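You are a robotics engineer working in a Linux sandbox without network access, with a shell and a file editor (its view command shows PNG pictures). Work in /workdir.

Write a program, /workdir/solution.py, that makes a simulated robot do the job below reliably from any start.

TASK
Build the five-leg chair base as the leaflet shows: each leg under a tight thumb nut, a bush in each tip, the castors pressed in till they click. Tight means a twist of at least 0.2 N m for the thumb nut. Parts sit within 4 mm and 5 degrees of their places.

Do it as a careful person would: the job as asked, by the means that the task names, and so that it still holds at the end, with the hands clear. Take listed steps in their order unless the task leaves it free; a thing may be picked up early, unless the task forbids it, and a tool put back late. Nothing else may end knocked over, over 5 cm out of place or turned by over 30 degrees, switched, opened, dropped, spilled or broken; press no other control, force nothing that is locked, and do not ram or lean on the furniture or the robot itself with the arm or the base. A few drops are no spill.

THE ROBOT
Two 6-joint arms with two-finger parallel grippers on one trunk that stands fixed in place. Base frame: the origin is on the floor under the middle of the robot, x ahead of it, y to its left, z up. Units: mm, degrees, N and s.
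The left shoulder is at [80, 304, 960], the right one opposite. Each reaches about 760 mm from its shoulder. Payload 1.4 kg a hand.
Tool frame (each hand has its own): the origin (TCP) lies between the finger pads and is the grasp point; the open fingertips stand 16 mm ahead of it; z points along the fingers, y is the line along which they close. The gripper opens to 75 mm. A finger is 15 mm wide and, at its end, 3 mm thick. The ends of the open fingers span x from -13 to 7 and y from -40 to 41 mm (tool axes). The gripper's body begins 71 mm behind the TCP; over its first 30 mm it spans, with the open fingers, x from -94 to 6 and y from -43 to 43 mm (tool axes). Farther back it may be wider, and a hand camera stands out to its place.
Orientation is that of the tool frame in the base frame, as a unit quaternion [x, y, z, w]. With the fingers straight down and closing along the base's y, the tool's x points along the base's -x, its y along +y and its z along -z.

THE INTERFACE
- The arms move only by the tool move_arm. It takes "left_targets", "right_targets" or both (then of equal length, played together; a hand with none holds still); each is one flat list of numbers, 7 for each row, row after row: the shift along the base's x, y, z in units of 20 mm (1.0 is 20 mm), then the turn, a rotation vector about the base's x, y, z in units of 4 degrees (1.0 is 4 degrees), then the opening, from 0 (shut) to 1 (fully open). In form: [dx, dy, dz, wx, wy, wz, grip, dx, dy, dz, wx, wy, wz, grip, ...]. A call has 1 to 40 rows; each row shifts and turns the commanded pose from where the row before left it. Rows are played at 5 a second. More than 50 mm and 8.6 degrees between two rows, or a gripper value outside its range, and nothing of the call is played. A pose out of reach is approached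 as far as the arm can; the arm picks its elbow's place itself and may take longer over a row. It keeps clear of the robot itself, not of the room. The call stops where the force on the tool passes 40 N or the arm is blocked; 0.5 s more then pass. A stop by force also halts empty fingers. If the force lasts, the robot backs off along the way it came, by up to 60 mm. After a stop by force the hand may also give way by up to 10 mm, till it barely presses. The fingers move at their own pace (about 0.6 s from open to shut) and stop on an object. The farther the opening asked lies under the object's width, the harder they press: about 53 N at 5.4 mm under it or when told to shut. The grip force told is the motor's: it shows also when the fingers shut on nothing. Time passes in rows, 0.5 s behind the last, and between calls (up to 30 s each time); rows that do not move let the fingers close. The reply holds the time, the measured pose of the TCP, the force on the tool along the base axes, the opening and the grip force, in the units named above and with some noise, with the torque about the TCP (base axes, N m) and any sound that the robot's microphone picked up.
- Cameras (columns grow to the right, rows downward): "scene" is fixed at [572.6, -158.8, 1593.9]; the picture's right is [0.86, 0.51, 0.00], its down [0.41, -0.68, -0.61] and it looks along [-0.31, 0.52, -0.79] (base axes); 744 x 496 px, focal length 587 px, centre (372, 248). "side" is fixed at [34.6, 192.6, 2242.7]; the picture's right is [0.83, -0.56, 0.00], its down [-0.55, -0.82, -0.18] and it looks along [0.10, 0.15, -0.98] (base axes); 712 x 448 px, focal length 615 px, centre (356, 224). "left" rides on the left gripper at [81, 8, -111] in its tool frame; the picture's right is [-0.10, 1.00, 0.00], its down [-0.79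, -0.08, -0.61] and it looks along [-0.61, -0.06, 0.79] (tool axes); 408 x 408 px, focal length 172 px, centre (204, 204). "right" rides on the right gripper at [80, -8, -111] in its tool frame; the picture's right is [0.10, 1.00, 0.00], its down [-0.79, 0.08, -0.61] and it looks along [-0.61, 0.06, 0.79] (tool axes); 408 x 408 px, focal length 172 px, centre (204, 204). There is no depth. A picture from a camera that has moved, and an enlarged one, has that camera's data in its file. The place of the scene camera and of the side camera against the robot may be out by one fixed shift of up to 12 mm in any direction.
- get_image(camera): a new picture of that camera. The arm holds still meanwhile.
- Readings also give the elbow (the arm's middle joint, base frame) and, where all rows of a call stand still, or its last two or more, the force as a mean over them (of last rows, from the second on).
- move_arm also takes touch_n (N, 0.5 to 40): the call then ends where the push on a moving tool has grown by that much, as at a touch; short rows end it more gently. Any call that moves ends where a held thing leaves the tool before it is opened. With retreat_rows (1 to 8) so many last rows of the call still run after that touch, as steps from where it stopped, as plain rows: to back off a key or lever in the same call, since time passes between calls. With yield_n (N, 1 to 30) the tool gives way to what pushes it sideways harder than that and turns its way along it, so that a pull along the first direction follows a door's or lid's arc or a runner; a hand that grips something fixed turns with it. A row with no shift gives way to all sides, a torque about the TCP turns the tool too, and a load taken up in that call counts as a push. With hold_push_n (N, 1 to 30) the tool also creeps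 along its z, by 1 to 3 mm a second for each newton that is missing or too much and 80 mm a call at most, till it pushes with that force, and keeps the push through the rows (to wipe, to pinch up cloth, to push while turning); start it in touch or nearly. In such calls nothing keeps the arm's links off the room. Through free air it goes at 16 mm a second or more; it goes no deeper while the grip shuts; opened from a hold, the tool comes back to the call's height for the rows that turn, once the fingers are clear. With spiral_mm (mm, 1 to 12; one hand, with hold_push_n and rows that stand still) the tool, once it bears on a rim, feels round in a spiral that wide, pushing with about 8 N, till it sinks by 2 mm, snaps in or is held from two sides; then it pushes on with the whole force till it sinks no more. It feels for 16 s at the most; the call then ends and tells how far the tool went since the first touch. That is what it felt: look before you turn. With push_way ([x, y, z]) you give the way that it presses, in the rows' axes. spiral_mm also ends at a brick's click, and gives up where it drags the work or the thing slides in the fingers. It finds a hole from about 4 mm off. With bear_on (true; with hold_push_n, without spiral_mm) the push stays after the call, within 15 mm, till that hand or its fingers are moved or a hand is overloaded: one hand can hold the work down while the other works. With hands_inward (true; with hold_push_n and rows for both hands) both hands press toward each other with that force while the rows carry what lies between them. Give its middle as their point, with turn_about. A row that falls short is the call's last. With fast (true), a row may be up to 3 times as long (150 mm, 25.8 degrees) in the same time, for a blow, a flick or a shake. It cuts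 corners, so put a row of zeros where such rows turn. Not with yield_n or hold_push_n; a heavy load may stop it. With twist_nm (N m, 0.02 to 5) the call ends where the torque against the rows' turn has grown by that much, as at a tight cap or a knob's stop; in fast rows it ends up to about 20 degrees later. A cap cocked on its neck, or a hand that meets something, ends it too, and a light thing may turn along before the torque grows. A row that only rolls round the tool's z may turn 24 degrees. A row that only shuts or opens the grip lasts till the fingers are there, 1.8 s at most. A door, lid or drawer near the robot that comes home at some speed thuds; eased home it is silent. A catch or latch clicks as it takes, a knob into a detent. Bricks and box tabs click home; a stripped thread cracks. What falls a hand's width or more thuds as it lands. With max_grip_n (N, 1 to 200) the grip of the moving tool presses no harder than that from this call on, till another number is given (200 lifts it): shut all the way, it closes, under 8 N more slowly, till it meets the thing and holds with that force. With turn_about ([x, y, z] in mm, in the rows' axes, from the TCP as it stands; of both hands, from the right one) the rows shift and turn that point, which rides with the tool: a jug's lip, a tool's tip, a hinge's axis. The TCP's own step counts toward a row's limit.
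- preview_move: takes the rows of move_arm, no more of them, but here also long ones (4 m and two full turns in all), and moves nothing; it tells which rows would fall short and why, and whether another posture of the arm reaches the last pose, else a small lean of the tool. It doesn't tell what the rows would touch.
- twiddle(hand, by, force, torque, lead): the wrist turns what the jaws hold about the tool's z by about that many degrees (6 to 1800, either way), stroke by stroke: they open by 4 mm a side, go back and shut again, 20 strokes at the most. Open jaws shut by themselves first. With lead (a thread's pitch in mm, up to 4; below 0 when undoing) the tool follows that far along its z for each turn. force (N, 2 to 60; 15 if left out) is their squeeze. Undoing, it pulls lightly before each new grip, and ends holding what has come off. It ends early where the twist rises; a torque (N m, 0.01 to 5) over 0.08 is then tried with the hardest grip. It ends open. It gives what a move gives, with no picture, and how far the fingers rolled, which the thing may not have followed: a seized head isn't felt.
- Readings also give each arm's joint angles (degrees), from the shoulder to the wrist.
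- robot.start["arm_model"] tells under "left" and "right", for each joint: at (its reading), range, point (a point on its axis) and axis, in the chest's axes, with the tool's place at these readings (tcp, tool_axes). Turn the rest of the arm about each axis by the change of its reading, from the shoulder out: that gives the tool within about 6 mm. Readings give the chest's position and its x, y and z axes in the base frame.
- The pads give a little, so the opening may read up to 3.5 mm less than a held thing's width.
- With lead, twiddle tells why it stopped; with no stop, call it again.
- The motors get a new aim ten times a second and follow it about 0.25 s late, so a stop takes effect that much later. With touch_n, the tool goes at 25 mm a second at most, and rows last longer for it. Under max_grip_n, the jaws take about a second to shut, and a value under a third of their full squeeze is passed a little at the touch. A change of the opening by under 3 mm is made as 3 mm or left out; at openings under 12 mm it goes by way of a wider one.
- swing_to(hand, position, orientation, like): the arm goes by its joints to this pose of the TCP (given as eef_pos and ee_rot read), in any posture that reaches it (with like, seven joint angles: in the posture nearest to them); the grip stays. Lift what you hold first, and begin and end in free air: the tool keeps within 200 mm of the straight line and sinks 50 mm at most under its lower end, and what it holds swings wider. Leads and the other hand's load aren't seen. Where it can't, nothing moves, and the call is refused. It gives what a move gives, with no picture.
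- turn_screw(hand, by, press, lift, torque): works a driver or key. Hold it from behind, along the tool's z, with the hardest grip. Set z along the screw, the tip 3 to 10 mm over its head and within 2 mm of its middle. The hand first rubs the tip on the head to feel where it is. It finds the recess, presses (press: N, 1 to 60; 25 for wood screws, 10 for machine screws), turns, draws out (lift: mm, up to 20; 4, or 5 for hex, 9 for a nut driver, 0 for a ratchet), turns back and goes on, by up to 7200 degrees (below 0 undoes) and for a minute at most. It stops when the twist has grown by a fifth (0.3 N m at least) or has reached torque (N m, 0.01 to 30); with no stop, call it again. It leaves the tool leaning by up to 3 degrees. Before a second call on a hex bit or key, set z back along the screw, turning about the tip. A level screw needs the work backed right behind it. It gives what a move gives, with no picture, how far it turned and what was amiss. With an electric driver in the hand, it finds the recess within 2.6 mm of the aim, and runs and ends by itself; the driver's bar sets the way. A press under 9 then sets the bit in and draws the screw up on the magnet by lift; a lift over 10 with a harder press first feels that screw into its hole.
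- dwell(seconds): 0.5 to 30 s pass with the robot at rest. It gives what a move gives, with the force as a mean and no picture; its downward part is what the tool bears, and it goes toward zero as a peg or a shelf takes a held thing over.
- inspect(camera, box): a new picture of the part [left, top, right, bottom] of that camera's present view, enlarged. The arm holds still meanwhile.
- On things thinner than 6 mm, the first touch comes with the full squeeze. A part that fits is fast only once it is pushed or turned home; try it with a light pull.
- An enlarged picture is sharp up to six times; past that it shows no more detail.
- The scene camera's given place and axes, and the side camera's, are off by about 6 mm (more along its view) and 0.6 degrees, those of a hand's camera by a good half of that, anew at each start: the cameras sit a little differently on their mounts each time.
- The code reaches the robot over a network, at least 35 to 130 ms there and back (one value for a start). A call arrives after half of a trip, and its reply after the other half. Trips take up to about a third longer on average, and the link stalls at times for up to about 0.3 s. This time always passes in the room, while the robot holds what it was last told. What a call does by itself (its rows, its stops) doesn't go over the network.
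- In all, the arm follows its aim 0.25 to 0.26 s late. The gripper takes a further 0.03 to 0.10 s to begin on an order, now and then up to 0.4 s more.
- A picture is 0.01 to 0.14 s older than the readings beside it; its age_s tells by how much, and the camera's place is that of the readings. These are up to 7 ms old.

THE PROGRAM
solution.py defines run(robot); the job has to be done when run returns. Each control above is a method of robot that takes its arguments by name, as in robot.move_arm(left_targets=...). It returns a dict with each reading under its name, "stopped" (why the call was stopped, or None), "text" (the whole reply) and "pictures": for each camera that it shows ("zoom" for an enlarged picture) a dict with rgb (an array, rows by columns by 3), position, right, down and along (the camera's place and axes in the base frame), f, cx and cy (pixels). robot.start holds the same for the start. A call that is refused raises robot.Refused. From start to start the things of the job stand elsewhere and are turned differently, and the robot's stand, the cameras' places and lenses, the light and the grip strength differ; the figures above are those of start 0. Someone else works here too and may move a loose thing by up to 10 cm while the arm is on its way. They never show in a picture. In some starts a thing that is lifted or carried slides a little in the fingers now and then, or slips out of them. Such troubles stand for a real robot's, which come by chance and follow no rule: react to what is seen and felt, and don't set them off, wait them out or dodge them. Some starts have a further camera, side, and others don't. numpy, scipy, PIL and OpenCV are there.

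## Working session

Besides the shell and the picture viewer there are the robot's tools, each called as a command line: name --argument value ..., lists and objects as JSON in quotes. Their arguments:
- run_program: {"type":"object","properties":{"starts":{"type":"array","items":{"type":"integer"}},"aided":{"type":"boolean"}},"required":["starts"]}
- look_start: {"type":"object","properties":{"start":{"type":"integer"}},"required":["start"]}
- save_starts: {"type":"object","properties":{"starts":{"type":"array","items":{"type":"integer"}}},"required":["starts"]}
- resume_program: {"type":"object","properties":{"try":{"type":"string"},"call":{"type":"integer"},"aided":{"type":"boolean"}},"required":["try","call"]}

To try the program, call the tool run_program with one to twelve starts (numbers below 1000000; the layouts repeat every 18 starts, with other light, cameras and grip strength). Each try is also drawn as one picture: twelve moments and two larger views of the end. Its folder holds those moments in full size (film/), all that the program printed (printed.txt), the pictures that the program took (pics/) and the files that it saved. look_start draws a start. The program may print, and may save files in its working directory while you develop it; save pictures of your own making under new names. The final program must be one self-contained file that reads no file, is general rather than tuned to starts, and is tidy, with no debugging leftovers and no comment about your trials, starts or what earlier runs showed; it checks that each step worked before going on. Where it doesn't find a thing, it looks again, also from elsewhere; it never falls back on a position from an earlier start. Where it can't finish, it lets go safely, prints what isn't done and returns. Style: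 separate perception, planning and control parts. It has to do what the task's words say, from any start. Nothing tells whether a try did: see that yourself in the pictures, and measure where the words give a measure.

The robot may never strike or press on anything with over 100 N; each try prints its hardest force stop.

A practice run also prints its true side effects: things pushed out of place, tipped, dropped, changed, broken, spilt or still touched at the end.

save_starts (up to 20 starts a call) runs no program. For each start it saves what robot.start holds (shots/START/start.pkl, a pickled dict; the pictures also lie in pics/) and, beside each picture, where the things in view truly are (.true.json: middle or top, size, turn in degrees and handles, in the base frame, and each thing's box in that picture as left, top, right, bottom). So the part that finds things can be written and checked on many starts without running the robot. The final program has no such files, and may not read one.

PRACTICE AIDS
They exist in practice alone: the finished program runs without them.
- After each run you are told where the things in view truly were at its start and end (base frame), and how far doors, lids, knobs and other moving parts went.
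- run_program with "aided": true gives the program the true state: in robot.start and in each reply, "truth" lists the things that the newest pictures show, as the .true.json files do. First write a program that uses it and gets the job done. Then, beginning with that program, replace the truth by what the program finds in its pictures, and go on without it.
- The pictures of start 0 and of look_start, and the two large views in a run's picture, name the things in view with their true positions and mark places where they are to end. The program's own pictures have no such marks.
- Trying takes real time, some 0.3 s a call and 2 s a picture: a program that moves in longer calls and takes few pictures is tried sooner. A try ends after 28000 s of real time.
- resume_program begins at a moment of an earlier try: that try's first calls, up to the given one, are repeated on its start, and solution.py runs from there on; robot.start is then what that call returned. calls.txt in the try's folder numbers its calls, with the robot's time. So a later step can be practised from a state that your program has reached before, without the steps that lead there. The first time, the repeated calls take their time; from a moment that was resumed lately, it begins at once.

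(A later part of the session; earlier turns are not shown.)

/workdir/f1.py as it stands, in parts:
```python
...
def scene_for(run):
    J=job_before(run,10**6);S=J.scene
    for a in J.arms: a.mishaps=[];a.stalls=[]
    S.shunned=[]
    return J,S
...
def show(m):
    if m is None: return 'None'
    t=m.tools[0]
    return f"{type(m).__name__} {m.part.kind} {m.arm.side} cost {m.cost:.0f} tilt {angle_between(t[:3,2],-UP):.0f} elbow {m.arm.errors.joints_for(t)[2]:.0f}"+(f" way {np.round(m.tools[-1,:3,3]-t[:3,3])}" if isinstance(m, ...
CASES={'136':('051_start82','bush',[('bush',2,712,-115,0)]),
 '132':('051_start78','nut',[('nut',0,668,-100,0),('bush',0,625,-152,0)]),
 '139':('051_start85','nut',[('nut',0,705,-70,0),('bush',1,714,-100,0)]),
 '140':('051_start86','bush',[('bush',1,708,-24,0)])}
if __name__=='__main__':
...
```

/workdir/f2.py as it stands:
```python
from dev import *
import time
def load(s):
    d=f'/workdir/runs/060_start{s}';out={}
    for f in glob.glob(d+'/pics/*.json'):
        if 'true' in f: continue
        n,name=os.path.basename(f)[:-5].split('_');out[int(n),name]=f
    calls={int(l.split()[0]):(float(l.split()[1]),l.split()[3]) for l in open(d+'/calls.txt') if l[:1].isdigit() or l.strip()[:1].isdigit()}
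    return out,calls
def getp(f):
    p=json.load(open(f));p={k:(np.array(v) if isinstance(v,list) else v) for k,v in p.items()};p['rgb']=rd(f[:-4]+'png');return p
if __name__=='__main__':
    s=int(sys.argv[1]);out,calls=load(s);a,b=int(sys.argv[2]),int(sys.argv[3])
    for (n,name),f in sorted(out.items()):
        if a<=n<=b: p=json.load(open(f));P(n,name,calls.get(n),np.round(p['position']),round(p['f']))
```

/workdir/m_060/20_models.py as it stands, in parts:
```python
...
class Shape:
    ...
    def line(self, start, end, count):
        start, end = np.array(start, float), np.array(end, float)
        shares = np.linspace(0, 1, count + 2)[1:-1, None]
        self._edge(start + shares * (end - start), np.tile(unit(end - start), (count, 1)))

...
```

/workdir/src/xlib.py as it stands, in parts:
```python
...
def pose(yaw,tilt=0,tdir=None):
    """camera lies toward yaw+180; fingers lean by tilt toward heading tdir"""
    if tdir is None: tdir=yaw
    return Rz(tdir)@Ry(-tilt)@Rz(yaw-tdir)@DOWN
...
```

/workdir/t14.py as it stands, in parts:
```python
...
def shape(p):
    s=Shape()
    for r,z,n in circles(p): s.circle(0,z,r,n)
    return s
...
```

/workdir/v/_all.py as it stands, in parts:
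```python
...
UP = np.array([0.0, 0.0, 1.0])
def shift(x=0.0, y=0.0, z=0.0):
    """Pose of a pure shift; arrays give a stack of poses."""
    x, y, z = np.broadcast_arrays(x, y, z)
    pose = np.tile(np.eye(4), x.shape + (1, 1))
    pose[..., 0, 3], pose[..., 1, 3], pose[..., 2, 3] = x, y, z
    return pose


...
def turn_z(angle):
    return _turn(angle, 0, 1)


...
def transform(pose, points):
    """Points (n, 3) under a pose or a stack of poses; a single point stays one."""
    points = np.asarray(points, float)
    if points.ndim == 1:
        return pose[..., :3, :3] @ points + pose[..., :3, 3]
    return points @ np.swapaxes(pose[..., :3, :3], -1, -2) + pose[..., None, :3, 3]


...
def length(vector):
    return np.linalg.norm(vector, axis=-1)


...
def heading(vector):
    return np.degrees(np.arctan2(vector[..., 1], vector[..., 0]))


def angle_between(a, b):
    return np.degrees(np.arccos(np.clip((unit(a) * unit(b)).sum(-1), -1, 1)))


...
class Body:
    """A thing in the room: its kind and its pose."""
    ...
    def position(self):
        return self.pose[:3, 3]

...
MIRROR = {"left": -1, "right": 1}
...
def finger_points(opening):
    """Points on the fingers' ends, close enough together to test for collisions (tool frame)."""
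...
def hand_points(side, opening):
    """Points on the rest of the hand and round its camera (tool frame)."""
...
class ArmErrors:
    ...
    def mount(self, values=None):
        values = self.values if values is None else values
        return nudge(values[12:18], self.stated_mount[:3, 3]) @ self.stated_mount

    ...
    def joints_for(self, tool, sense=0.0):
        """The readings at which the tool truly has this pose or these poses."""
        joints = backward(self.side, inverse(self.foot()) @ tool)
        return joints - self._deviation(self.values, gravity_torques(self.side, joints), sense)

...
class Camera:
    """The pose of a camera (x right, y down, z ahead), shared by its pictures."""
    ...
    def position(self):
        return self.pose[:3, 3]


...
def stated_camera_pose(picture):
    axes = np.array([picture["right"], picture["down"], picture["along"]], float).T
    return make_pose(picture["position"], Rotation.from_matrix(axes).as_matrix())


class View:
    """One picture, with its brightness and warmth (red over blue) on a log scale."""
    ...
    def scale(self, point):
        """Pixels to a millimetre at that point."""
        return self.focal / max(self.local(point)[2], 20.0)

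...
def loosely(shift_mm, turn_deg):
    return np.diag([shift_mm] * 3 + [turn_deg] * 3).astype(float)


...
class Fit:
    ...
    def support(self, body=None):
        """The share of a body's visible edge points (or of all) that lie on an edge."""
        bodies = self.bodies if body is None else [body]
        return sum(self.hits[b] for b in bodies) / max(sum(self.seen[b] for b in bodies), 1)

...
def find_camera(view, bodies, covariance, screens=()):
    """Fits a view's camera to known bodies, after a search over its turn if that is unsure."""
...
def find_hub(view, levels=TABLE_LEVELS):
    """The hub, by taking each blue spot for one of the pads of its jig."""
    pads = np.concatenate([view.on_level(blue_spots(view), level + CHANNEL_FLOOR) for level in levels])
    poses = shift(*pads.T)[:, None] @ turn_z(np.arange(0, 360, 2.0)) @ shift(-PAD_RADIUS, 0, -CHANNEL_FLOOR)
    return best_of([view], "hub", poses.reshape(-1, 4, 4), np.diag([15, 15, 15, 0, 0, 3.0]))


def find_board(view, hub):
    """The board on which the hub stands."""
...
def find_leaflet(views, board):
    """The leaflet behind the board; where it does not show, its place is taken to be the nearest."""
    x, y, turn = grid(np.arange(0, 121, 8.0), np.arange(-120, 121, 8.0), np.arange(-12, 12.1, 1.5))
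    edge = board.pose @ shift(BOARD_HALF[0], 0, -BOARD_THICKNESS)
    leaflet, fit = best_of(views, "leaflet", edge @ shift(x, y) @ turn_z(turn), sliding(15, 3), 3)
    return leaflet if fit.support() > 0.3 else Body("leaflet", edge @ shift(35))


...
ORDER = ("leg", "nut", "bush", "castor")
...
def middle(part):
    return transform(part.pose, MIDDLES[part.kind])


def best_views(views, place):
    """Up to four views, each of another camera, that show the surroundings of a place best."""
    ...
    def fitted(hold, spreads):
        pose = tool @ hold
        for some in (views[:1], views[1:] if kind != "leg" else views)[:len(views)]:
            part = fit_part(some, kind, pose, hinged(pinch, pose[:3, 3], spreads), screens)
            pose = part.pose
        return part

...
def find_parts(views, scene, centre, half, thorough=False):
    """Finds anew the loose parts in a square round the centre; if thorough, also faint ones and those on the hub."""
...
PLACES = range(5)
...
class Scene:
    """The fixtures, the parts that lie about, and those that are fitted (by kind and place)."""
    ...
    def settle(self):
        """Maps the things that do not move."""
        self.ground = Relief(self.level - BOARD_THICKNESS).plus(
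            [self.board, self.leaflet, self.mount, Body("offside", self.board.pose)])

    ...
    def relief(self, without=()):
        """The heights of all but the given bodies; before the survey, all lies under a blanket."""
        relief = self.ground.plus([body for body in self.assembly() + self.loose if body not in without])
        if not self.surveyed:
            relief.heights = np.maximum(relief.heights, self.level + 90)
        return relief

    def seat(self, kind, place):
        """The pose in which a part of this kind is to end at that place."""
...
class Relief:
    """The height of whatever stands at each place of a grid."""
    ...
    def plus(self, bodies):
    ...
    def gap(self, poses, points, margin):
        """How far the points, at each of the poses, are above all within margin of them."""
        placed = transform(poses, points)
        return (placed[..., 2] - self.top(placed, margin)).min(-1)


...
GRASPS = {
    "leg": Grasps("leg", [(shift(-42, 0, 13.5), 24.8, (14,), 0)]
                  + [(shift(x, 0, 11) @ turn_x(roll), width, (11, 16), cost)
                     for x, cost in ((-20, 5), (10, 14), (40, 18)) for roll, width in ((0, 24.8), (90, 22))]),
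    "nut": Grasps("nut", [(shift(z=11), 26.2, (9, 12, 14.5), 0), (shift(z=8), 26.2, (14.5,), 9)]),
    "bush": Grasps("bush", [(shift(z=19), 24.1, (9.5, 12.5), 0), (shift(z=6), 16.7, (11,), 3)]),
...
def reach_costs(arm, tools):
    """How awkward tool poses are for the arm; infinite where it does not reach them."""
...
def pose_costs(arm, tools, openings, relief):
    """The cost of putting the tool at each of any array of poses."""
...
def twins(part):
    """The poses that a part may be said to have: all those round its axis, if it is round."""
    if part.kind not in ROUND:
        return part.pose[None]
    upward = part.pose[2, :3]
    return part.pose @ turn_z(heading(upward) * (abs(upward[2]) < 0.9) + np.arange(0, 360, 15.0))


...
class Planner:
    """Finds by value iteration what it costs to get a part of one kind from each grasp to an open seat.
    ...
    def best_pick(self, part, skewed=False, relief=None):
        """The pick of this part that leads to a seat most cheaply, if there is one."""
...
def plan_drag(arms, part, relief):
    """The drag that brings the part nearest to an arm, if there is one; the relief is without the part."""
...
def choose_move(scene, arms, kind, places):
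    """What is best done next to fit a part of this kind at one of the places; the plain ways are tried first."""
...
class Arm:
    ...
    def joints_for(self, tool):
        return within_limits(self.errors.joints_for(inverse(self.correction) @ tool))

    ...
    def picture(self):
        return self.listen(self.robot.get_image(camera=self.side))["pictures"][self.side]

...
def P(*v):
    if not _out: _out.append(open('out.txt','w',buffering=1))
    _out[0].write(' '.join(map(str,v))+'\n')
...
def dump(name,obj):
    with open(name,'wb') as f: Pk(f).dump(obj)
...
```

```bash
cd /workdir && cat > f3.py <<'E'
from f2 import *
from f1 import mk,show,scene_for
def locate(s):
    out,calls=load(s)
    names=[n for n in ('scene','side') if (0,n) in out]
    fixed={n:Camera(stated_camera_pose(getp(out[0,n]))) for n in names}
    first={n:min(k for k,m in out if m==n and k>0) for n in names}
    views=[View(getp(out[first[n],n]),fixed[n]) for n in names]
    found=[(view,*find_hub(view)) for view in views]
    view,hub,fit=max(found,key=lambda e:e[2].hits[e[1]])
    board,fit=find_board(view,hub)
    board.pose=board.pose@turn_z(180*(heading(board.pose[:3,0])**2>110**2))
    hub.pose=shift(z=board.position[2]-hub.position[2])@hub.pose
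    for other in views:
        if other is not view: find_camera(other,[board,hub],loosely(15,1.5)**2)
    S=Scene(board,hub,find_leaflet(views,board));S.surveyed=True
    return S,fixed,out
if __name__=='__main__':
  for s in map(int,sys.argv[1:]):
    S,fixed,out=locate(s)
    P(s,'board',np.round(S.board.position),round(heading(S.board.pose[:3,0]),1),'leaflet',np.round(S.leaflet.position),round(heading(S.leaflet.pose[:3,0])),'hub',np.round(S.hub.position))
    pickle.dump((S.board.pose,S.hub.pose,S.leaflet.pose,{n:c.pose for n,c in fixed.items()}),open(f'v/loc{s}.pkl','wb'))
    # list surveys
    keys=sorted(out);runs=[];fx=[np.array(json.load(open(out[0,n]))['position']) for n in fixed]
    prev=False
    for k in keys:
        isf=k[1]=='zoom' and min(abs(np.array(json.load(open(out[k]))['position'])-f).max() for f in fx)<1
        if isf and not prev: runs.append([k[0],0])
        if isf: runs[-1][1]+=1
        prev=isf
    P('  surveys',runs)
E
(python f3.py 140 139 132 & python f3.py 136 142; wait) 2>&1 | tail -20
```

```text
136 board [495. 258. 749.] 0.2 leaflet [739. 299. 740.] -3 hub [507. 259. 749.]
  surveys [[61, 16], [947, 2], [965, 16], [1042, 16], [1144, 16], [1453, 16], [1530, 16], [1628, 16], [1717, 16], [1794, 16], [1892, 16]]
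142 board [555. 179. 741.] 0.3 leaflet [799. 159. 732.] -7 hub [567. 179. 741.]
  surveys [[61, 16], [345, 2], [481, 2], [828, 2], [926, 2], [944, 2], [962, 2], [980, 2], [998, 2], [1016, 2], [1026, 2], [1044, 2], [1062, 2], [1080, 2], [1098, 2], [1116, 2], [1134, 2], [1152, 2], [1170, 2], [1188, 2], [1206, 2], [1224, 2], [1242, 2]]
140 board [496. 196. 750.] -0.0 leaflet [737. 192. 741.] 2 hub [508. 196. 750.]
  surveys [[62, 15], [321, 2], [346, 2], [828, 2], [979, 2], [1007, 15], [1084, 15], [1184, 15], [1490, 2]]
139 board [491. 194. 752.] 0.0 leaflet [724. 214. 743.] 4 hub [503. 195. 752.]
  surveys [[62, 16], [392, 2], [839, 16], [917, 16], [1019, 16], [1146, 2], [1219, 2], [1485, 16], [1559, 16], [1657, 16], [1746, 16], [1823, 16], [1921, 16]]
132 board [478. 241. 751.] -0.4 leaflet [717. 255. 742.] 5 hub [491. 241. 751.]
  surveys [[61, 16], [774, 2], [801, 2], [819, 2], [862, 16], [939, 16], [1041, 16], [1177, 2], [1367, 2], [1394, 2], [1484, 2], [1591, 16], [1668, 16], [1766, 16], [1855, 16], [1931, 16], [2029, 16]]
```

```bash
cd /workdir && cat > f4.py <<'E'
from f2 import *
from f1 import mk,show,scene_for
OLD={136:'051_start82',132:'051_start78',139:'051_start85',140:'051_start86',142:'051_start88'}
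def world(s):
    b,h,l,c=pickle.load(open(f'v/loc{s}.pkl','rb'));J,S0=scene_for(OLD[s])
    S=Scene(Body('board',b),Body('hub',h),Body('leaflet',l));S.surveyed=True;S.mount.pose=S0.mount.pose;S.settle()
    return J,S,{n:Camera(p) for n,p in c.items()}
def survey(s,J,S,fixed,first,count=200):
    out,calls=load(s);fx={n:np.array(json.load(open(out[0,n]))['position']) for n in fixed}
    views=[];seen_hand=False;wide=None
    for k in sorted(out):
        if k[0]<first: continue
        p=getp(out[k]);name=[n for n in fx if abs(p['position']-fx[n]).max()<1]
        if name:
            if seen_hand: break
            views.append(View(p,fixed[name[0]]))
        elif k[1] in MIRROR:
            seen_hand=True
            if count==0: break
            count-=1
            arm=J.shop.arms[k[1]];arm.width=75
            wide=arm.view(p,Camera(stated_camera_pose(p)))
            fit=find_camera(wide,[S.board],loosely(12,4)**2,[S.mount]);views.append(wide);wide.tag=k[0];wide.sup=fit.support()
        else:
            v=arm.view(p,wide.camera);v.tag=k[0];v.sup=wide.sup;views[-1]=v
    return views
if __name__=='__main__':
    s,first,count=map(int,sys.argv[1:4]);x,y=map(float,sys.argv[4:6]);kind=sys.argv[6]
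    J,S,fixed=world(s);views=survey(s,J,S,fixed,first,count)
    P([(getattr(v,'tag',None),round(getattr(v,'sup',0),2)) for v in views if hasattr(v,'tag')])
    place=np.array([x,y,S.level-9]);near=best_views(views,place)
    P('near',[(getattr(v,'tag',None),round(v.scale(place),2)) for v in near])
    tiles=list(transform(S.board.pose,[(x,y,0) for y in (-170,-450) for x in (180,)]))
    for c in tiles: find_parts(views,S,c,150,False)
    for p in S.loose: P(p.kind,np.round(middle(p)),np.round(p.pose[:3,2],2),round(p.support,2),round(p.merit))
    pickle.dump([(p.kind,p.pose,p.support,p.merit) for p in S.loose],open(f'v/loose{s}.pkl','wb'))
    ims=[]
    for v in near:
        im=np.ascontiguousarray(v.rgb if hasattr(v,'rgb') else v.picture['rgb']) if 0 else None
    S.loose=[p for p in S.loose if length(middle(p)[:2]-place[:2])<120]
    for pl in PLACES:
        for kd in ORDER[:ORDER.index(kind)]: S.fitted[kd,pl]=Body(kd,S.seat(kd,pl))
    P(show(choose_move(S,J.arms,kind,[0])))
E
(timeout 280 python f4.py 140 1084 8 708 -24 bush > v/o140.txt 2>&1; timeout 280 python f4.py 136 1042 8 712 -115 bush > v/o136.txt 2>&1) & (timeout 280 python f4.py 139 917 8 705 -70 nut > v/o139.txt 2>&1;  timeout 280 python f4.py 132 939 8 668 -100 nut > v/o132.txt 2>&1); wait; tail -n 20 v/o140.txt v/o136.txt v/o139.txt v/o132.txt
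```

```text
==> v/o140.txt <==
[(1102, np.float32(0.89)), (1105, np.float32(0.9)), (1108, np.float32(1.0)), (1111, np.float32(0.9)), (1114, np.float32(0.85)), (1117, np.float32(0.49)), (1122, np.float32(0.73)), (1125, np.float32(0.77))]
near [(None, np.float64(1.21)), (None, np.float64(1.07)), (1108, np.float64(1.02)), (1105, np.float64(0.89))]
bush [720. -31. 753.] [ 0.91 -0.36  0.22] 0.77 66
castor [ 577. -185.  805.] [ 0.02 -0.02  1.  ] 0.72 93
castor [ 731. -226.  768.] [-0.27 -0.68  0.68] 0.76 128
castor [ 502. -185.  805.] [ 0.05 -0.02  1.  ] 0.75 84
None

==> v/o136.txt <==
[(1061, np.float32(0.81)), (1065, np.float32(0.94)), (1068, np.float32(1.0)), (1071, np.float32(0.89)), (1074, np.float32(0.8)), (1077, np.float32(0.39)), (1082, np.float32(0.76)), (1085, np.float32(0.94))]
near [(1082, np.float64(1.15)), (1085, np.float64(1.07)), (None, np.float64(1.07)), (None, np.float64(1.03))]
castor [ 577. -131.  804.] [ 0.03 -0.05  1.  ] 0.64 71
bush [ 718. -106.  743.] [ 0. -0. -1.] 0.77 75
castor [ 501. -123.  805.] [ 0.02 -0.02  1.  ] 0.72 81
None

==> v/o139.txt <==
[(936, np.float32(0.79)), (939, np.float32(0.98)), (942, np.float32(0.97)), (945, np.float32(0.81)), (948, np.float32(0.73)), (951, np.float32(0.63)), (957, np.float32(0.97)), (960, np.float32(1.0))]
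near [(None, np.float64(1.24)), (None, np.float64(1.07)), (939, np.float64(0.79)), (936, np.float64(0.77))]
leg [527. 183. 799.] [ 0.1  -0.08  0.99] 0.62 53
bush [ 723. -104.  756.] [0.96 0.19 0.22] 0.75 57
castor [498.  15. 779.] [ 0.18 -0.7   0.69] 0.79 142
nut [710. -69. 754.] [0. 0. 1.] 0.59 43
castor [ 749. -363.  768.] [-0.07  0.97  0.21] 0.63 91
castor [ 496. -186.  808.] [ 0.05 -0.01  1.  ] 0.79 101
Pick nut right cost 44 tilt 50 elbow 35

==> v/o132.txt <==
[(958, np.float32(0.75)), (961, np.float32(0.65)), (964, np.float32(0.95)), (967, np.float32(0.81)), (970, np.float32(0.78)), (973, np.float32(0.72)), (979, np.float32(0.71)), (982, np.float32(0.97))]
near [(None, np.float64(1.29)), (None, np.float64(1.06)), (958, np.float64(0.61)), (961, np.float64(0.72))]
bush [498. -81. 770.] [0. 0. 1.] 0.51 33
nut [695. -64. 747.] [ 0. -0. -1.] 0.63 45
bush [534. -70. 770.] [0. 0. 1.] 0.57 49
bush [ 638. -164.  770.] [0. 0. 1.] 0.57 41
castor [ 475. -141.  807.] [ 0.04 -0.01  1.  ] 0.8 101
castor [ 551. -142.  807.] [ 0.03 -0.02  1.  ] 0.72 99
None
```

```bash
cd /workdir && sed -n 140,172p m/20_models.py; sed -n 345,400p m/20_models.py; cat > f5.py <<'E'
from f4 import *
def setup(s,kind):
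    J,S,fixed=world(s)
    for k,pose,sup,mer in pickle.load(open(f'v/loose{s}.pkl','rb')):
        b=Body(k,pose);b.support,b.merit=sup,mer
        if k!='leg': S.loose.append(b)
    for pl in PLACES:
        for kd in ORDER[:ORDER.index(kind)]: S.fitted[kd,pl]=Body(kd,S.seat(kd,pl))
    part=max((p for p in S.loose if p.kind==kind),key=lambda p:p.position[0])
    return J,S,part
if __name__=='__main__':
  for s,kind in ((140,'bush'),(136,'bush'),(132,'nut'),(139,'nut')):
    J,S,part=setup(s,kind);arm=J.shop.arms['right'];pl=Planner(S,J.arms,kind,[0],True)
    P(s,kind,np.round(middle(part)),'holding',np.round(np.percentile(pl.holding[arm],[0,25,50,75],method='nearest')))
    for name,rel in (('all',S.relief()),('alone',S.relief(without=[o for o in S.loose if o is not part])),('no leaflet',Relief(S.level-9).plus([S.board,part])),('no board',Relief(S.level-9).plus([S.leaflet,part])),('bare',Relief(S.level-9).plus([part])),('none',Relief(S.level-9))):
        P('  ',name,show(pl.best_pick(part,True,rel)))
    P('   drag',show(plan_drag(J.arms,part,S.relief(without=[part]))),'| bare',show(plan_drag(J.arms,part,Relief(S.level-9))))
E
python f5.py
```

```text
def leg_shape():
    """A leg along x with the socket at +x; the origin is under its middle."""
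    shape = Shape()
    shape.block((-83.5, LEG_SOCKET), (-12.4, 12.4), (0, LEG_HEIGHT))
    shape.rod(LEG_SOCKET, (0, LEG_HEIGHT), 14.4)
    shape.outline(LEG_SOCKET, (0, LEG_HEIGHT), 14.4, 4)
    for z in (0.2, LEG_HEIGHT - 0.2):
        for y in (-12.4, 12.4):
            shape.line([-83.5, y, z], [61, y, z], 18)
        shape.line([-83.5, -12.4, z], [-83.5, 12.4, z], 6)
        shape.circle(LEG_SOCKET, z, 14.4, 18, (-120, 120))
    for y in (-12.4, 12.4):
        shape.line([-83.5, y, 0], [-83.5, y, LEG_HEIGHT], 4)
    shape.circles(LEG_HOLE, [(0.6, 4.55, 14), (LEG_HEIGHT - 0.6, 4.55, 14)])
    shape.circle(LEG_SOCKET, LEG_HEIGHT - 0.9, 8.58, 24)
    return shape


def nut_shape():
    """A thumb nut, collar down; the origin is the middle of its foot."""
    shape = Shape()
    shape.rod(0, (NUT_COLLAR, NUT_HEIGHT), 13.2)
    shape.outline(0, (NUT_COLLAR, NUT_HEIGHT), 13.35, 4)
    shape.cylinder(0, (0, NUT_COLLAR), 8.5, 12, 2)
    shape.circles(0, [(NUT_HEIGHT, 12.4, 18), (15.4, 12.95, 18), (6.5, 13.37, 28),
                      (NUT_HEIGHT, 4.98, 10), (15.33, 4.37, 10), (0.6, 4.4, 14)])
    return shape


def bush_shape():
    """A bush, flange up; the origin is the middle of its foot."""
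    shape = Shape()
    shape.rod(0, (BUSH_BODY, BUSH_HEIGHT), 12.03)
        for joint in range(1, index + 1):
            lever, axis = place - links[joint][..., :3, 3], axes[joint]
            torques[..., joint] += 9.81e-3 * mass * (lever[..., 0] * axis[..., 1] - lever[..., 1] * axis[..., 0])
    return torques


FINGER_PROFILE = [(16, -8, 3), (-12, -30, 7.5), (-36, -58, 18), (-48, -100, 22), (-68, -100, 24)]
FINGER_FRONT = 5.6          # each row above: z, the heel's x and the thickness there


def finger_shape(opening):
    """The outlines of both fingers as the hand's camera sees them (tool frame)."""
    shape = Shape()
    for side in (-1, 1):
        for start, end, count in [((5.6, 3.0, 11), (5.6, 7.0, -12), 10), ((5.5, 9.2, -17.7), (5.6, 15.4, -31.7), 6),
                                  ((3, 0.3, 16), (-6, 0.3, 16), 6), ((-8.5, 0.2, 14), (-18.3, 0.1, 1.2), 6),
                                  ((-18.3, 0.1, 1.2), (-36.4, 1.2, -19.4), 8)]:
            shape.line(*[(x, side * (opening / 2 + y), z) for x, y, z in (start, end)], count)
    return shape


def hand_hulls(opening):
    """The fingers and the gripper's body as convex pieces (corner points in the tool frame)."""
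    pieces = []
    for side, pair in itertools.product((-1, 1), zip(FINGER_PROFILE, FINGER_PROFILE[1:])):
        pieces.append([(x, side * (opening / 2 + y), z) for z, heel, thickness in pair
                       for x in (heel, FINGER_FRONT) for y in (0, thickness)])
    pieces.append(list(itertools.product((-94, 7), (-46, 46), (-90, -60))))
    pieces.append(list(itertools.product((-74, -14), (-31, 31), (-200, -90))))
    return [np.array(piece, float) for piece in pieces]


def finger_points(opening):
    """Points on the fingers' ends, close enough together to test for collisions (tool frame)."""
    levels = np.array([16, 10, 3, -4, -12, -20, -28])
    heels, thicknesses = (np.interp(-levels, -np.array(FINGER_PROFILE)[:, 0], np.array(FINGER_PROFILE)[:, k])
                          for k in (1, 2))
    return np.array([(x, side * (opening / 2 + y), z) for z, heel, thickness in zip(levels, heels, thicknesses)
                     for x in np.linspace(FINGER_FRONT, heel, int((FINGER_FRONT - heel) / 14) + 2)
                     for y in (0, thickness) for side in (-1, 1)])


def hand_points(side, opening):
    """Points on the rest of the hand and round its camera (tool frame)."""
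    fingers = [(x, way * (opening / 2 + y), z) for z, heel, thickness in FINGER_PROFILE[2:4]
               for x in np.linspace(FINGER_FRONT, heel, 4) for y in (0, thickness) for way in (-1, 1)]
    body = itertools.product((-94, -60, -27, 7), (-46, 0, 46), (-66, -100))
    wrist = itertools.product((-85, -3), (-40, 40), (-150, -200))
    ball = unit(np.array([way for way in itertools.product((-1, 0, 1), repeat=3) if any(way)], float))
    return np.r_[fingers, list(body), list(wrist), [80, -8 * MIRROR[side], -111] + 15 * ball, [[45, 0, -111]]]


def arm_hulls(links):
    """Boxes round the links and the hand (corner points in the base frame)."""
    boxes = [(1, (-50, 50), (-50, 50), (-50, 310)), (2, (-105, 45), (-50, 50), (-40, 290)),
             (3, (-95, 45), (-45, 45), (0, 115)), (6, (-105, 10), (-70, 70), (-170, 16)),
140 bush [720. -31. 753.] holding [12. 19. 33. inf]
   all None
   alone None
   no leaflet None
   no board Pick bush right cost 52 tilt 52 elbow 28
   bare Pick bush right cost 52 tilt 52 elbow 28
   none Pick bush right cost 51 tilt 52 elbow 28
   drag None | bare Drag bush right cost 1 tilt 52 elbow 46 way [-46. -19.   0.]
136 bush [ 718. -106.  743.] holding [22. 27. 41. inf]
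   all None
   alone None
   no leaflet None
   no board None
   bare None
   none None
   drag None | bare Drag bush right cost -0 tilt 50 elbow 47 way [-48. -14.   0.]
132 nut [695. -64. 747.] holding [12. 23. 47. inf]
   all None
   alone None
   no leaflet None
   no board Pick nut right cost 63 tilt 50 elbow 51
   bare Pick nut right cost 63 tilt 50 elbow 51
   none Pick nut right cost 63 tilt 50 elbow 51
   drag None | bare Drag nut right cost -2 tilt 45 elbow 48 way [-47. -17.   0.]
139 nut [710. -69. 754.] holding [23. 33. 56. inf]
   all Pick nut right cost 44 tilt 50 elbow 35
   alone Pick nut right cost 42 tilt 50 elbow 35
   no leaflet Pick nut right cost 42 tilt 50 elbow 35
   no board Pick nut right cost 29 tilt 50 elbow 44
   bare Pick nut right cost 29 tilt 50 elbow 44
   none Pick nut right cost 29 tilt 50 elbow 43
   drag None | bare Drag nut right cost 0 tilt 50 elbow 47 way [-47. -17.   0.]
```

```bash
cd /workdir && cat > f6.py <<'E'
from f5 import *
for s,kind in ((136,'bush'),(132,'nut'),(140,'bush')):
    J,S,part=setup(s,kind);arm=J.shop.arms['right'];pl=Planner(S,J.arms,kind,[0],True);G=GRASPS[kind]
    P(s,'stagings',len(pl.stagings),'onward',np.round(np.unique(np.round(pl.onward/10)*10)))
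    ang=np.round(angle_between(G.poses[:,:3,2],-UP));line=np.round(transform(G.poses,G.pinches[:,None])[:,0,2]);cam=transform(G.poses,[80,0,-111])[:,2]<transform(G.poses,[-80,0,-111])[:,2]
    for z in np.unique(line):
      for c in (0,1):
        P('  line',z,'cam toward foot',c,[(int(a),round(float(pl.holding[arm][(ang==a)&(line==z)&(cam==c)].min(initial=999)))) for a in np.unique(ang[line==z]) if a>=60])
    poses=twins(part);tools=poses[:,None]@G.poses
    for name,rel in (('all',S.relief()),('none',Relief(S.level-9))):
        reach=reach_costs(arm,tools.reshape(-1,4,4)).reshape(tools.shape[:2])
        c=pose_costs(arm,tools,(G.widths+11)[None],rel)
        P('  ',name,'reachable',np.isfinite(reach).sum(),'clear',np.isfinite(c).sum(),[(int(ang[j]),int(line[j]),round(c[i,j]),round(min(pl.holding[arm][j],999))) for i,j in list(zip(*np.unravel_index(np.argsort(c,None)[:8],c.shape))) if np.isfinite(c[i,j])])
E
python f6.py; sed -n 172,182p m/20_models.py
```

```text
136 stagings 1440 onward [20. 30. 40. 50.]
  line 6.0 cam toward foot 0 [(80, 30), (90, 31), (100, 32), (110, 38), (130, 999), (140, 43), (150, 57), (160, 57), (170, 57), (180, 57)]
  line 6.0 cam toward foot 1 [(80, 999), (90, 999), (100, 999), (110, 999), (130, 39), (140, 41), (150, 41), (160, 43), (170, 57), (180, 999)]
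  line 19.0 cam toward foot 0 [(60, 27), (70, 27), (80, 27), (90, 27), (100, 29), (110, 31), (120, 37), (130, 39), (140, 41), (150, 999), (160, 999), (170, 999), (180, 999)]
  line 19.0 cam toward foot 1 [(60, 27), (70, 27), (80, 27), (90, 27), (100, 27), (110, 28), (120, 28), (130, 30), (140, 38), (150, 38), (160, 39), (170, 999), (180, 999)]
   all reachable 190 clear 0 []
   none reachable 190 clear 0 []
132 stagings 1200 onward [10. 20. 30. 40. 50. 60. 70.]
  line 8.0 cam toward foot 0 [(60, 44), (70, 43), (80, 43), (90, 43), (100, 43), (110, 44), (120, 47), (130, 56), (140, 62), (150, 71), (160, 71), (170, 71), (180, 71)]
  line 8.0 cam toward foot 1 [(60, 32), (70, 33), (80, 43), (90, 43), (100, 43), (110, 44), (120, 44), (130, 45), (140, 46), (150, 56), (160, 62), (170, 71), (180, 999)]
  line 11.0 cam toward foot 0 [(60, 35), (70, 34), (80, 34), (90, 34), (100, 34), (110, 36), (120, 37), (130, 47), (140, 54), (150, 999), (160, 68), (170, 64), (180, 64)]
  line 11.0 cam toward foot 1 [(60, 23), (70, 24), (80, 33), (90, 34), (100, 34), (110, 35), (120, 35), (130, 36), (140, 37), (150, 47), (160, 54), (170, 64), (180, 999)]
   all reachable 312 clear 0 []
   none reachable 312 clear 8 [(130, 8, 7, 73), (130, 8, 7, 56), (130, 8, 7, 56), (130, 8, 7, 73), (130, 8, 9, 56), (130, 8, 9, 73), (130, 8, 9, 73), (130, 8, 9, 56)]
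140 stagings 1440 onward [10. 20. 30. 40. 50.]
  line 6.0 cam toward foot 0 [(80, 22), (90, 22), (100, 22), (110, 28), (130, 999), (140, 33), (150, 49), (160, 49), (170, 49), (180, 49)]
  line 6.0 cam toward foot 1 [(80, 999), (90, 999), (100, 999), (110, 999), (130, 32), (140, 33), (150, 33), (160, 36), (170, 49), (180, 999)]
  line 19.0 cam toward foot 0 [(60, 19), (70, 19), (80, 19), (90, 19), (100, 19), (110, 21), (120, 29), (130, 29), (140, 31), (150, 999), (160, 999), (170, 999), (180, 999)]
  line 19.0 cam toward foot 1 [(60, 19), (70, 19), (80, 19), (90, 19), (100, 19), (110, 20), (120, 21), (130, 24), (140, 30), (150, 31), (160, 33), (170, 999), (180, 999)]
   all reachable 270 clear 0 []
   none reachable 270 clear 0 []
    shape.rod(0, (BUSH_BODY, BUSH_HEIGHT), 12.03)
    shape.outline(0, (BUSH_BODY, BUSH_HEIGHT), 12.03, 2)
    shape.rod(0, (0, BUSH_BODY), 8.34)
    shape.outline(0, (1, BUSH_BODY), 8.34, 6)
    shape.circles(0, [(BUSH_HEIGHT, 11.64, 18), (21.53, 12.03, 18), (16.3, 12.03, 28), (0.9, 8.34, 22),
                      (BUSH_HEIGHT, 6.78, 12), (20.76, 5.54, 12), (0, 5.54, 16)])
    return shape


def wheels_shape(centre=(0, 0, 0)):
    """The twin wheels of a castor and the hood between them, round their centre, the axle along y."""
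```

```bash
cd /workdir && cat > f6.py <<'E'
from f5 import *
for s,kind in ((136,'bush'),(132,'nut')):
    J,S,part=setup(s,kind);arm=J.shop.arms['right'];G=GRASPS[kind]
    ang=np.round(angle_between(G.poses[:,:3,2],-UP));line=np.round(transform(G.poses,G.pinches[:,None])[:,0,2]);cam=transform(G.poses,[80,0,-111])[:,2]<transform(G.poses,[-80,0,-111])[:,2]
    poses=twins(part);tools=poses[:,None]@G.poses
    reach=reach_costs(arm,tools.reshape(-1,4,4)).reshape(tools.shape[:2]);el=arm.errors.joints_for(tools.reshape(-1,4,4)).reshape(*tools.shape[:2],6)
    none=Relief(S.level-9);al=S.relief()
    P(s,np.round(part.pose,2))
    for j in range(len(ang)):
        if 115<ang[j]<165:
            i=reach[:,j].argmin();t=tools[i,j][None];o=G.widths[j]+11
            P('  ',int(ang[j]),'line',int(line[j]),'ahead',G.pinches[j,2],'camup',int(cam[j]),'reach',np.round(reach[i,j]),'elbow',np.round(el[i,j,2]),'fingers',np.round([r.gap(t,finger_points(o),2)[0] for r in (none,al)],1),'hand',np.round([r.gap(t,hand_points('right',o),4)[0] for r in (none,al)],1))
E
python f6.py; grep -n "JOINT_LOW\b.*=\|JOINT_HIGH.*=\|STRETCHED =" m/*.py
```

```text
136 [[   1.      0.      0.    717.95]
 [   0.     -1.     -0.   -105.81]
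 [   0.      0.     -1.    762.39]
 [   0.      0.      0.      1.  ]]
   160 line 19 ahead 9.5 camup 1 reach inf elbow 14.0 fingers [-5.3 -5.6] hand [ 23.3 -54.2]
   150 line 19 ahead 9.5 camup 1 reach inf elbow 22.0 fingers [-5.9 -8.7] hand [  3.5 -76.3]
   140 line 19 ahead 9.5 camup 1 reach inf elbow 52.0 fingers [ -6.2 -11.8] hand [-16.3 -93.8]
   130 line 19 ahead 9.5 camup 1 reach inf elbow 64.0 fingers [ -9. -18.] hand [ -35.5 -105.1]
   120 line 19 ahead 9.5 camup 1 reach inf elbow 68.0 fingers [-19.1 -28.1] hand [ -53.6 -109. ]
   120 line 19 ahead 9.5 camup 0 reach 2.0 elbow 59.0 fingers [-6.4 -6.4] hand [ -21.8 -106.9]
   130 line 19 ahead 9.5 camup 0 reach 6.0 elbow 37.0 fingers [-6.6 -7.3] hand [  3.1 -81.9]
   140 line 19 ahead 9.5 camup 0 reach inf elbow 14.0 fingers [-6.5 -6.5] hand [28. 28.]
   150 line 19 ahead 9.5 camup 0 reach inf elbow 14.0 fingers [-6.2 -6.2] hand [38.9 38.9]
   160 line 19 ahead 9.5 camup 0 reach inf elbow 14.0 fingers [-5.5 -5.5] hand [43.3 43.3]
   160 line 19 ahead 12.5 camup 1 reach inf elbow 14.0 fingers [-2.5 -2.8] hand [ 26.2 -53.7]
   150 line 19 ahead 12.5 camup 1 reach inf elbow 26.0 fingers [ -3.3 -19.5] hand [  6.1 -75.5]
   140 line 19 ahead 12.5 camup 1 reach inf elbow 54.0 fingers [ -3.9 -30.3] hand [-14.  -93.8]
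   130 line 19 ahead 12.5 camup 1 reach inf elbow 65.0 fingers [ -7.1 -41.1] hand [ -33.6 -108.1]
   120 line 19 ahead 12.5 camup 1 reach inf elbow 69.0 fingers [-17.6 -26.6] hand [ -52.1 -107.4]
   120 line 19 ahead 12.5 camup 0 reach 2.0 elbow 60.0 fingers [-4.9 -7.4] hand [ -20.3 -105.5]
   130 line 19 ahead 12.5 camup 0 reach 5.0 elbow 40.0 fingers [-4.7 -5.3] hand [  5.  -80.3]
   140 line 19 ahead 12.5 camup 0 reach inf elbow 14.0 fingers [-4.2 -4.2] hand [30.3 30.3]
   150 line 19 ahead 12.5 camup 0 reach inf elbow 14.0 fingers [-3.6 -3.6] hand [41.5 41.5]
   160 line 19 ahead 12.5 camup 0 reach inf elbow 14.0 fingers [-2.7 -2.7] hand [46.1 46.1]
   160 line 19 ahead 9.5 camup 0 reach inf elbow 14.0 fingers [-5.5 -5.5] hand [ 43.3 -12.8]
   150 line 19 ahead 9.5 camup 0 reach inf elbow 14.0 fingers [-6.2 -6.2] hand [ 38.9 -35.9]
   140 line 19 ahead 9.5 camup 0 reach inf elbow 14.0 fingers [-6.5 -6.5] hand [ 28.  -59.5]
   130 line 19 ahead 9.5 camup 0 reach 6.0 elbow 37.0 fingers [-6.6 -7.3] hand [  3.1 -81.9]
   120 line 19 ahead 9.5 camup 0 reach 2.0 elbow 59.0 fingers [-6.4 -6.4] hand [ -21.8 -106.9]
   120 line 19 ahead 9.5 camup 1 reach inf elbow 14.0 fingers [-19.1 -19.1] hand [-53.6 -53.6]
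   130 line 19 ahead 9.5 camup 1 reach inf elbow 14.0 fingers [-9. -9.] hand [-35.5 -35.5]
   140 line 19 ahead 9.5 camup 1 reach inf elbow 14.0 fingers [-6.2 -6.2] hand [-16.3 -16.3]
   150 line 19 ahead 9.5 camup 1 reach inf elbow 14.0 fingers [-5.9 -5.9] hand [3.5 3.5]
   160 line 19 ahead 9.5 camup 1 reach inf elbow 14.0 fingers [-5.3 -5.3] hand [23.3 23.3]
   160 line 19 ahead 12.5 camup 0 reach inf elbow 14.0 fingers [-2.7 -2.7] hand [ 46.1 -10.2]
   150 line 19 ahead 12.5 camup 0 reach inf elbow 14.0 fingers [-3.6 -3.6] hand [ 41.5 -33.2]
   140 line 19 ahead 12.5 camup 0 reach inf elbow 14.0 fingers [-4.2 -4.2] hand [ 30.3 -56.7]
   130 line 19 ahead 12.5 camup 0 reach 5.0 elbow 40.0 fingers [-4.7 -5.3] hand [  5.  -80.3]
   120 line 19 ahead 12.5 camup 0 reach 2.0 elbow 60.0 fingers [-4.9 -7.4] hand [ -20.3 -105.5]
   120 line 19 ahead 12.5 camup 1 reach inf elbow 14.0 fingers [-17.6 -17.6] hand [-52.1 -52.1]
   130 line 19 ahead 12.5 camup 1 reach inf elbow 14.0 fingers [-7.1 -7.1] hand [-33.6 -33.6]
   140 line 19 ahead 12.5 camup 1 reach inf elbow 14.0 fingers [-3.9 -3.9] hand [-14. -14.]
   150 line 19 ahead 12.5 camup 1 reach inf elbow 14.0 fingers [-3.3 -3.3] hand [6.1 6.1]
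   160 line 19 ahead 12.5 camup 1 reach inf elbow 14.0 fingers [-2.5 -2.5] hand [26.2 26.2]
   160 line 6 ahead 11.0 camup 1 reach inf elbow 14.0 fingers [9.1 8.8] hand [ 37.8 -42.1]
   150 line 6 ahead 11.0 camup 1 reach inf elbow 25.0 fingers [8.4 5.6] hand [ 17.8 -63.8]
   140 line 6 ahead 11.0 camup 1 reach inf elbow 54.0 fingers [  8.  -18.4] hand [ -2.1 -83.8]
   130 line 6 ahead 11.0 camup 1 reach inf elbow 65.0 fingers [ 4.9 -4.1] hand [-21.5 -96. ]
   140 line 6 ahead 11.0 camup 0 reach inf elbow 14.0 fingers [7.6 1.6] hand [42.1 42.1]
   150 line 6 ahead 11.0 camup 0 reach inf elbow 14.0 fingers [8.1 8.1] hand [53.2 53.2]
   160 line 6 ahead 11.0 camup 0 reach inf elbow 14.0 fingers [8.9 8.9] hand [57.7 57.7]
   160 line 6 ahead 11.0 camup 0 reach inf elbow 14.0 fingers [8.9 8.9] hand [57.7  1.6]
   150 line 6 ahead 11.0 camup 0 reach inf elbow 14.0 fingers [8.1 8.1] hand [ 53.2 -21.5]
   140 line 6 ahead 11.0 camup 0 reach inf elbow 14.0 fingers [7.6 1.6] hand [ 42.1 -45.3]
   130 line 6 ahead 11.0 camup 1 reach inf elbow 14.0 fingers [4.9 1.8] hand [-21.5 -21.5]
   140 line 6 ahead 11.0 camup 1 reach inf elbow 14.0 fingers [8. 2.] hand [-2.1 -2.1]
   150 line 6 ahead 11.0 camup 1 reach inf elbow 14.0 fingers [8.4 8.4] hand [17.8 17.8]
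   160 line 6 ahead 11.0 camup 1 reach inf elbow 14.0 fingers [9.1 9.1] hand [37.8 37.8]
132 [[  1.     0.     0.   695.02]
 [  0.    -1.    -0.   -63.5 ]
 [  0.     0.    -1.   757.84]
 [  0.     0.     0.     1.  ]]
   160 line 11 ahead 9.0 camup 1 reach inf elbow 13.0 fingers [-3.8 -4.1] hand [24.9 15.9]
   150 line 11 ahead 9.0 camup 1 reach inf elbow 35.0 fingers [-4.3 -7.2] hand [ 5.1 -3.9]
   140 line 11 ahead 9.0 camup 1 reach inf elbow 56.0 fingers [ -4.5 -10.1] hand [-14.7 -23.7]
   130 line 11 ahead 9.0 camup 1 reach inf elbow 67.0 fingers [ -7.3 -16.3] hand [-33.8 -42.8]
   120 line 11 ahead 9.0 camup 1 reach inf elbow 71.0 fingers [-17.3 -26.3] hand [-51.8 -60.8]
   120 line 11 ahead 9.0 camup 0 reach 2.0 elbow 65.0 fingers [-4.6 -7.1] hand [ -20.1 -105.4]
   130 line 11 ahead 9.0 camup 0 reach 2.0 elbow 48.0 fingers [-4.9 -5.6] hand [  4.8 -81.1]
   140 line 11 ahead 9.0 camup 0 reach inf elbow 13.0 fingers [-4.9 -4.9] hand [29.6 29.6]
   150 line 11 ahead 9.0 camup 0 reach inf elbow 13.0 fingers [-4.6 -4.6] hand [40.4 40.4]
   160 line 11 ahead 9.0 camup 0 reach inf elbow 13.0 fingers [-4. -4.] hand [44.9 44.9]
   160 line 11 ahead 12.0 camup 1 reach inf elbow 13.0 fingers [-1.  -1.3] hand [27.7 18.7]
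   150 line 11 ahead 12.0 camup 1 reach inf elbow 36.0 fingers [-1.7 -4.6] hand [ 7.7 -1.3]
   140 line 11 ahead 12.0 camup 1 reach inf elbow 57.0 fingers [-2.2 -7.8] hand [-12.4 -21.4]
   130 line 11 ahead 12.0 camup 1 reach inf elbow 68.0 fingers [ -5.4 -14.4] hand [-31.9 -40.9]
   120 line 11 ahead 12.0 camup 1 reach inf elbow 72.0 fingers [-15.8 -24.8] hand [-50.3 -59.3]
   120 line 11 ahead 12.0 camup 0 reach 2.0 elbow 67.0 fingers [-3.1 -5.6] hand [ -18.6 -104.5]
   130 line 11 ahead 12.0 camup 0 reach 2.0 elbow 50.0 fingers [-3.  -3.7] hand [  6.7 -79.6]
   140 line 11 ahead 12.0 camup 0 reach inf elbow 13.0 fingers [-2.6 -2.6] hand [31.9 31.9]
   150 line 11 ahead 12.0 camup 0 reach inf elbow 13.0 fingers [-2. -2.] hand [43. 43.]
   160 line 11 ahead 12.0 camup 0 reach inf elbow 13.0 fingers [-1.2 -1.2] hand [47.7 47.7]
   160 line 11 ahead 14.5 camup 1 reach inf elbow 13.0 fingers [ 1.4 -3.6] hand [30. 21.]
   150 line 11 ahead 14.5 camup 1 reach inf elbow 38.0 fingers [ 0.5 -2.4] hand [9.9 0.9]
   140 line 11 ahead 14.5 camup 1 reach inf elbow 58.0 fingers [-0.3 -5.9] hand [-10.4 -19.4]
   130 line 11 ahead 14.5 camup 1 reach inf elbow 69.0 fingers [ -3.8 -12.8] hand [-30.3 -39.3]
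   120 line 11 ahead 14.5 camup 1 reach inf elbow 73.0 fingers [-14.6 -23.6] hand [-49.1 -58.1]
   120 line 11 ahead 14.5 camup 0 reach 2.0 elbow 68.0 fingers [-1.9 -7.9] hand [ -17.3 -103.7]
   130 line 11 ahead 14.5 camup 0 reach 2.0 elbow 51.0 fingers [-1.4 -6.5] hand [  8.3 -78.3]
   140 line 11 ahead 14.5 camup 0 reach inf elbow 13.0 fingers [-0.7 -0.7] hand [33.8 33.8]
   150 line 11 ahead 14.5 camup 0 reach inf elbow 13.0 fingers [0.2 0.2] hand [45.2 45.2]
   160 line 11 ahead 14.5 camup 0 reach inf elbow 13.0 fingers [1.2 1.2] hand [50. 50.]
   160 line 11 ahead 9.0 camup 0 reach inf elbow 13.0 fingers [-4. -4.] hand [44.9 35.9]
   150 line 11 ahead 9.0 camup 0 reach inf elbow 13.0 fingers [-4.6 -4.6] hand [40.4 31.4]
   140 line 11 ahead 9.0 camup 0 reach inf elbow 13.0 fingers [-4.9 -4.9] hand [29.6  3.9]
   130 line 11 ahead 9.0 camup 0 reach 2.0 elbow 48.0 fingers [-4.9 -5.6] hand [  4.8 -81.1]
   120 line 11 ahead 9.0 camup 0 reach 2.0 elbow 65.0 fingers [-4.6 -7.1] hand [ -20.1 -105.4]
   120 line 11 ahead 9.0 camup 1 reach inf elbow 13.0 fingers [-17.3 -17.3] hand [-51.8 -51.8]
   130 line 11 ahead 9.0 camup 1 reach inf elbow 13.0 fingers [-7.3 -7.3] hand [-33.8 -33.8]
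   140 line 11 ahead 9.0 camup 1 reach inf elbow 13.0 fingers [-4.5 -4.5] hand [-14.7 -14.7]
   150 line 11 ahead 9.0 camup 1 reach inf elbow 13.0 fingers [-4.3 -4.3] hand [5.1 5.1]
   160 line 11 ahead 9.0 camup 1 reach inf elbow 13.0 fingers [-3.8 -3.8] hand [24.9 24.9]
   160 line 11 ahead 12.0 camup 0 reach inf elbow 13.0 fingers [-1.2 -1.2] hand [47.7 38.7]
   150 line 11 ahead 12.0 camup 0 reach inf elbow 13.0 fingers [-2. -2.] hand [43. 34.]
   140 line 11 ahead 12.0 camup 0 reach inf elbow 13.0 fingers [-2.6 -2.6] hand [31.9  6.2]
   130 line 11 ahead 12.0 camup 0 reach 2.0 elbow 50.0 fingers [-3.  -3.7] hand [  6.7 -79.6]
   120 line 11 ahead 12.0 camup 0 reach 2.0 elbow 67.0 fingers [-3.1 -5.6] hand [ -18.6 -104.5]
   120 line 11 ahead 12.0 camup 1 reach inf elbow 13.0 fingers [-15.8 -15.8] hand [-50.3 -50.3]
   130 line 11 ahead 12.0 camup 1 reach inf elbow 13.0 fingers [-5.4 -5.4] hand [-31.9 -31.9]
   140 line 11 ahead 12.0 camup 1 reach inf elbow 13.0 fingers [-2.2 -2.2] hand [-12.4 -12.4]
   150 line 11 ahead 12.0 camup 1 reach inf elbow 13.0 fingers [-1.7 -1.7] hand [7.7 7.7]
   160 line 11 ahead 12.0 camup 1 reach inf elbow 13.0 fingers [-1. -1.] hand [27.7 27.7]
   160 line 11 ahead 14.5 camup 0 reach inf elbow 13.0 fingers [1.2 1.2] hand [50. 41.]
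   150 line 11 ahead 14.5 camup 0 reach inf elbow 13.0 fingers [0.2 0.2] hand [45.2 34.4]
   140 line 11 ahead 14.5 camup 0 reach inf elbow 13.0 fingers [-0.7 -0.7] hand [33.8  8.1]
   130 line 11 ahead 14.5 camup 0 reach 2.0 elbow 51.0 fingers [-1.4 -6.5] hand [  8.3 -78.3]
   120 line 11 ahead 14.5 camup 0 reach 2.0 elbow 68.0 fingers [-1.9 -7.9] hand [ -17.3 -103.7]
   120 line 11 ahead 14.5 camup 1 reach inf elbow 13.0 fingers [-14.6 -14.6] hand [-49.1 -49.1]
   130 line 11 ahead 14.5 camup 1 reach inf elbow 13.0 fingers [-3.8 -3.8] hand [-30.3 -30.3]
   140 line 11 ahead 14.5 camup 1 reach inf elbow 13.0 fingers [-0.3 -0.3] hand [-10.4 -10.4]
   150 line 11 ahead 14.5 camup 1 reach inf elbow 13.0 fingers [0.5 0.5] hand [9.9 9.9]
   160 line 11 ahead 14.5 camup 1 reach inf elbow 13.0 fingers [1.4 1.4] hand [30. 30.]
   160 line 8 ahead 14.5 camup 1 reach inf elbow 13.0 fingers [ 4.4 -0.6] hand [33. 24.]
   150 line 8 ahead 14.5 camup 1 reach inf elbow 38.0 fingers [3.5 0.6] hand [12.9  3.9]
   140 line 8 ahead 14.5 camup 1 reach inf elbow 58.0 fingers [ 2.7 -2.9] hand [ -7.4 -16.4]
   130 line 8 ahead 14.5 camup 1 reach inf elbow 69.0 fingers [-0.8 -9.8] hand [-27.3 -36.3]
   120 line 8 ahead 14.5 camup 1 reach inf elbow 74.0 fingers [-11.6 -20.6] hand [-46.1 -55.1]
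   120 line 8 ahead 14.5 camup 0 reach 2.0 elbow 68.0 fingers [ 1.1 -4.9] hand [ -14.3 -100.7]
   130 line 8 ahead 14.5 camup 0 reach 2.0 elbow 51.0 fingers [ 1.6 -3.5] hand [ 11.3 -75.3]
   140 line 8 ahead 14.5 camup 0 reach inf elbow 13.0 fingers [2.3 2.3] hand [36.8 36.8]
   150 line 8 ahead 14.5 camup 0 reach inf elbow 13.0 fingers [3.2 3.2] hand [48.2 48.2]
   160 line 8 ahead 14.5 camup 0 reach inf elbow 13.0 fingers [4.2 4.2] hand [53. 53.]
   160 line 8 ahead 14.5 camup 0 reach inf elbow 13.0 fingers [4.2 4.2] hand [53. 44.]
   150 line 8 ahead 14.5 camup 0 reach inf elbow 13.0 fingers [3.2 3.2] hand [48.2 37.4]
   140 line 8 ahead 14.5 camup 0 reach inf elbow 13.0 fingers [2.3 2.3] hand [36.8 11.1]
   130 line 8 ahead 14.5 camup 0 reach 2.0 elbow 51.0 fingers [ 1.6 -3.5] hand [ 11.3 -75.3]
   120 line 8 ahead 14.5 camup 0 reach 2.0 elbow 68.0 fingers [ 1.1 -4.9] hand [ -14.3 -100.7]
   120 line 8 ahead 14.5 camup 1 reach inf elbow 13.0 fingers [-11.6 -11.6] hand [-46.1 -46.1]
   130 line 8 ahead 14.5 camup 1 reach inf elbow 13.0 fingers [-0.8 -0.8] hand [-27.3 -27.3]
   140 line 8 ahead 14.5 camup 1 reach inf elbow 13.0 fingers [2.7 2.7] hand [-7.4 -7.4]
   150 line 8 ahead 14.5 camup 1 reach inf elbow 13.0 fingers [3.5 3.5] hand [12.9 12.9]
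   160 line 8 ahead 14.5 camup 1 reach inf elbow 13.0 fingers [4.4 4.4] hand [33. 33.]
m/20_models.py:264:JOINT_LOW = np.array([-145.0, -85.0, 23.0, -87.0, 4.0, -117.0])     # the elbow is kept a little bent
m/20_models.py:265:JOINT_HIGH = np.array([145.0, 116.0, 172.0, 87.0, 176.0, 117.0])
m/20_models.py:266:STRETCHED = 36.0            # with the elbow straighter than this, friction reads as a large force
```

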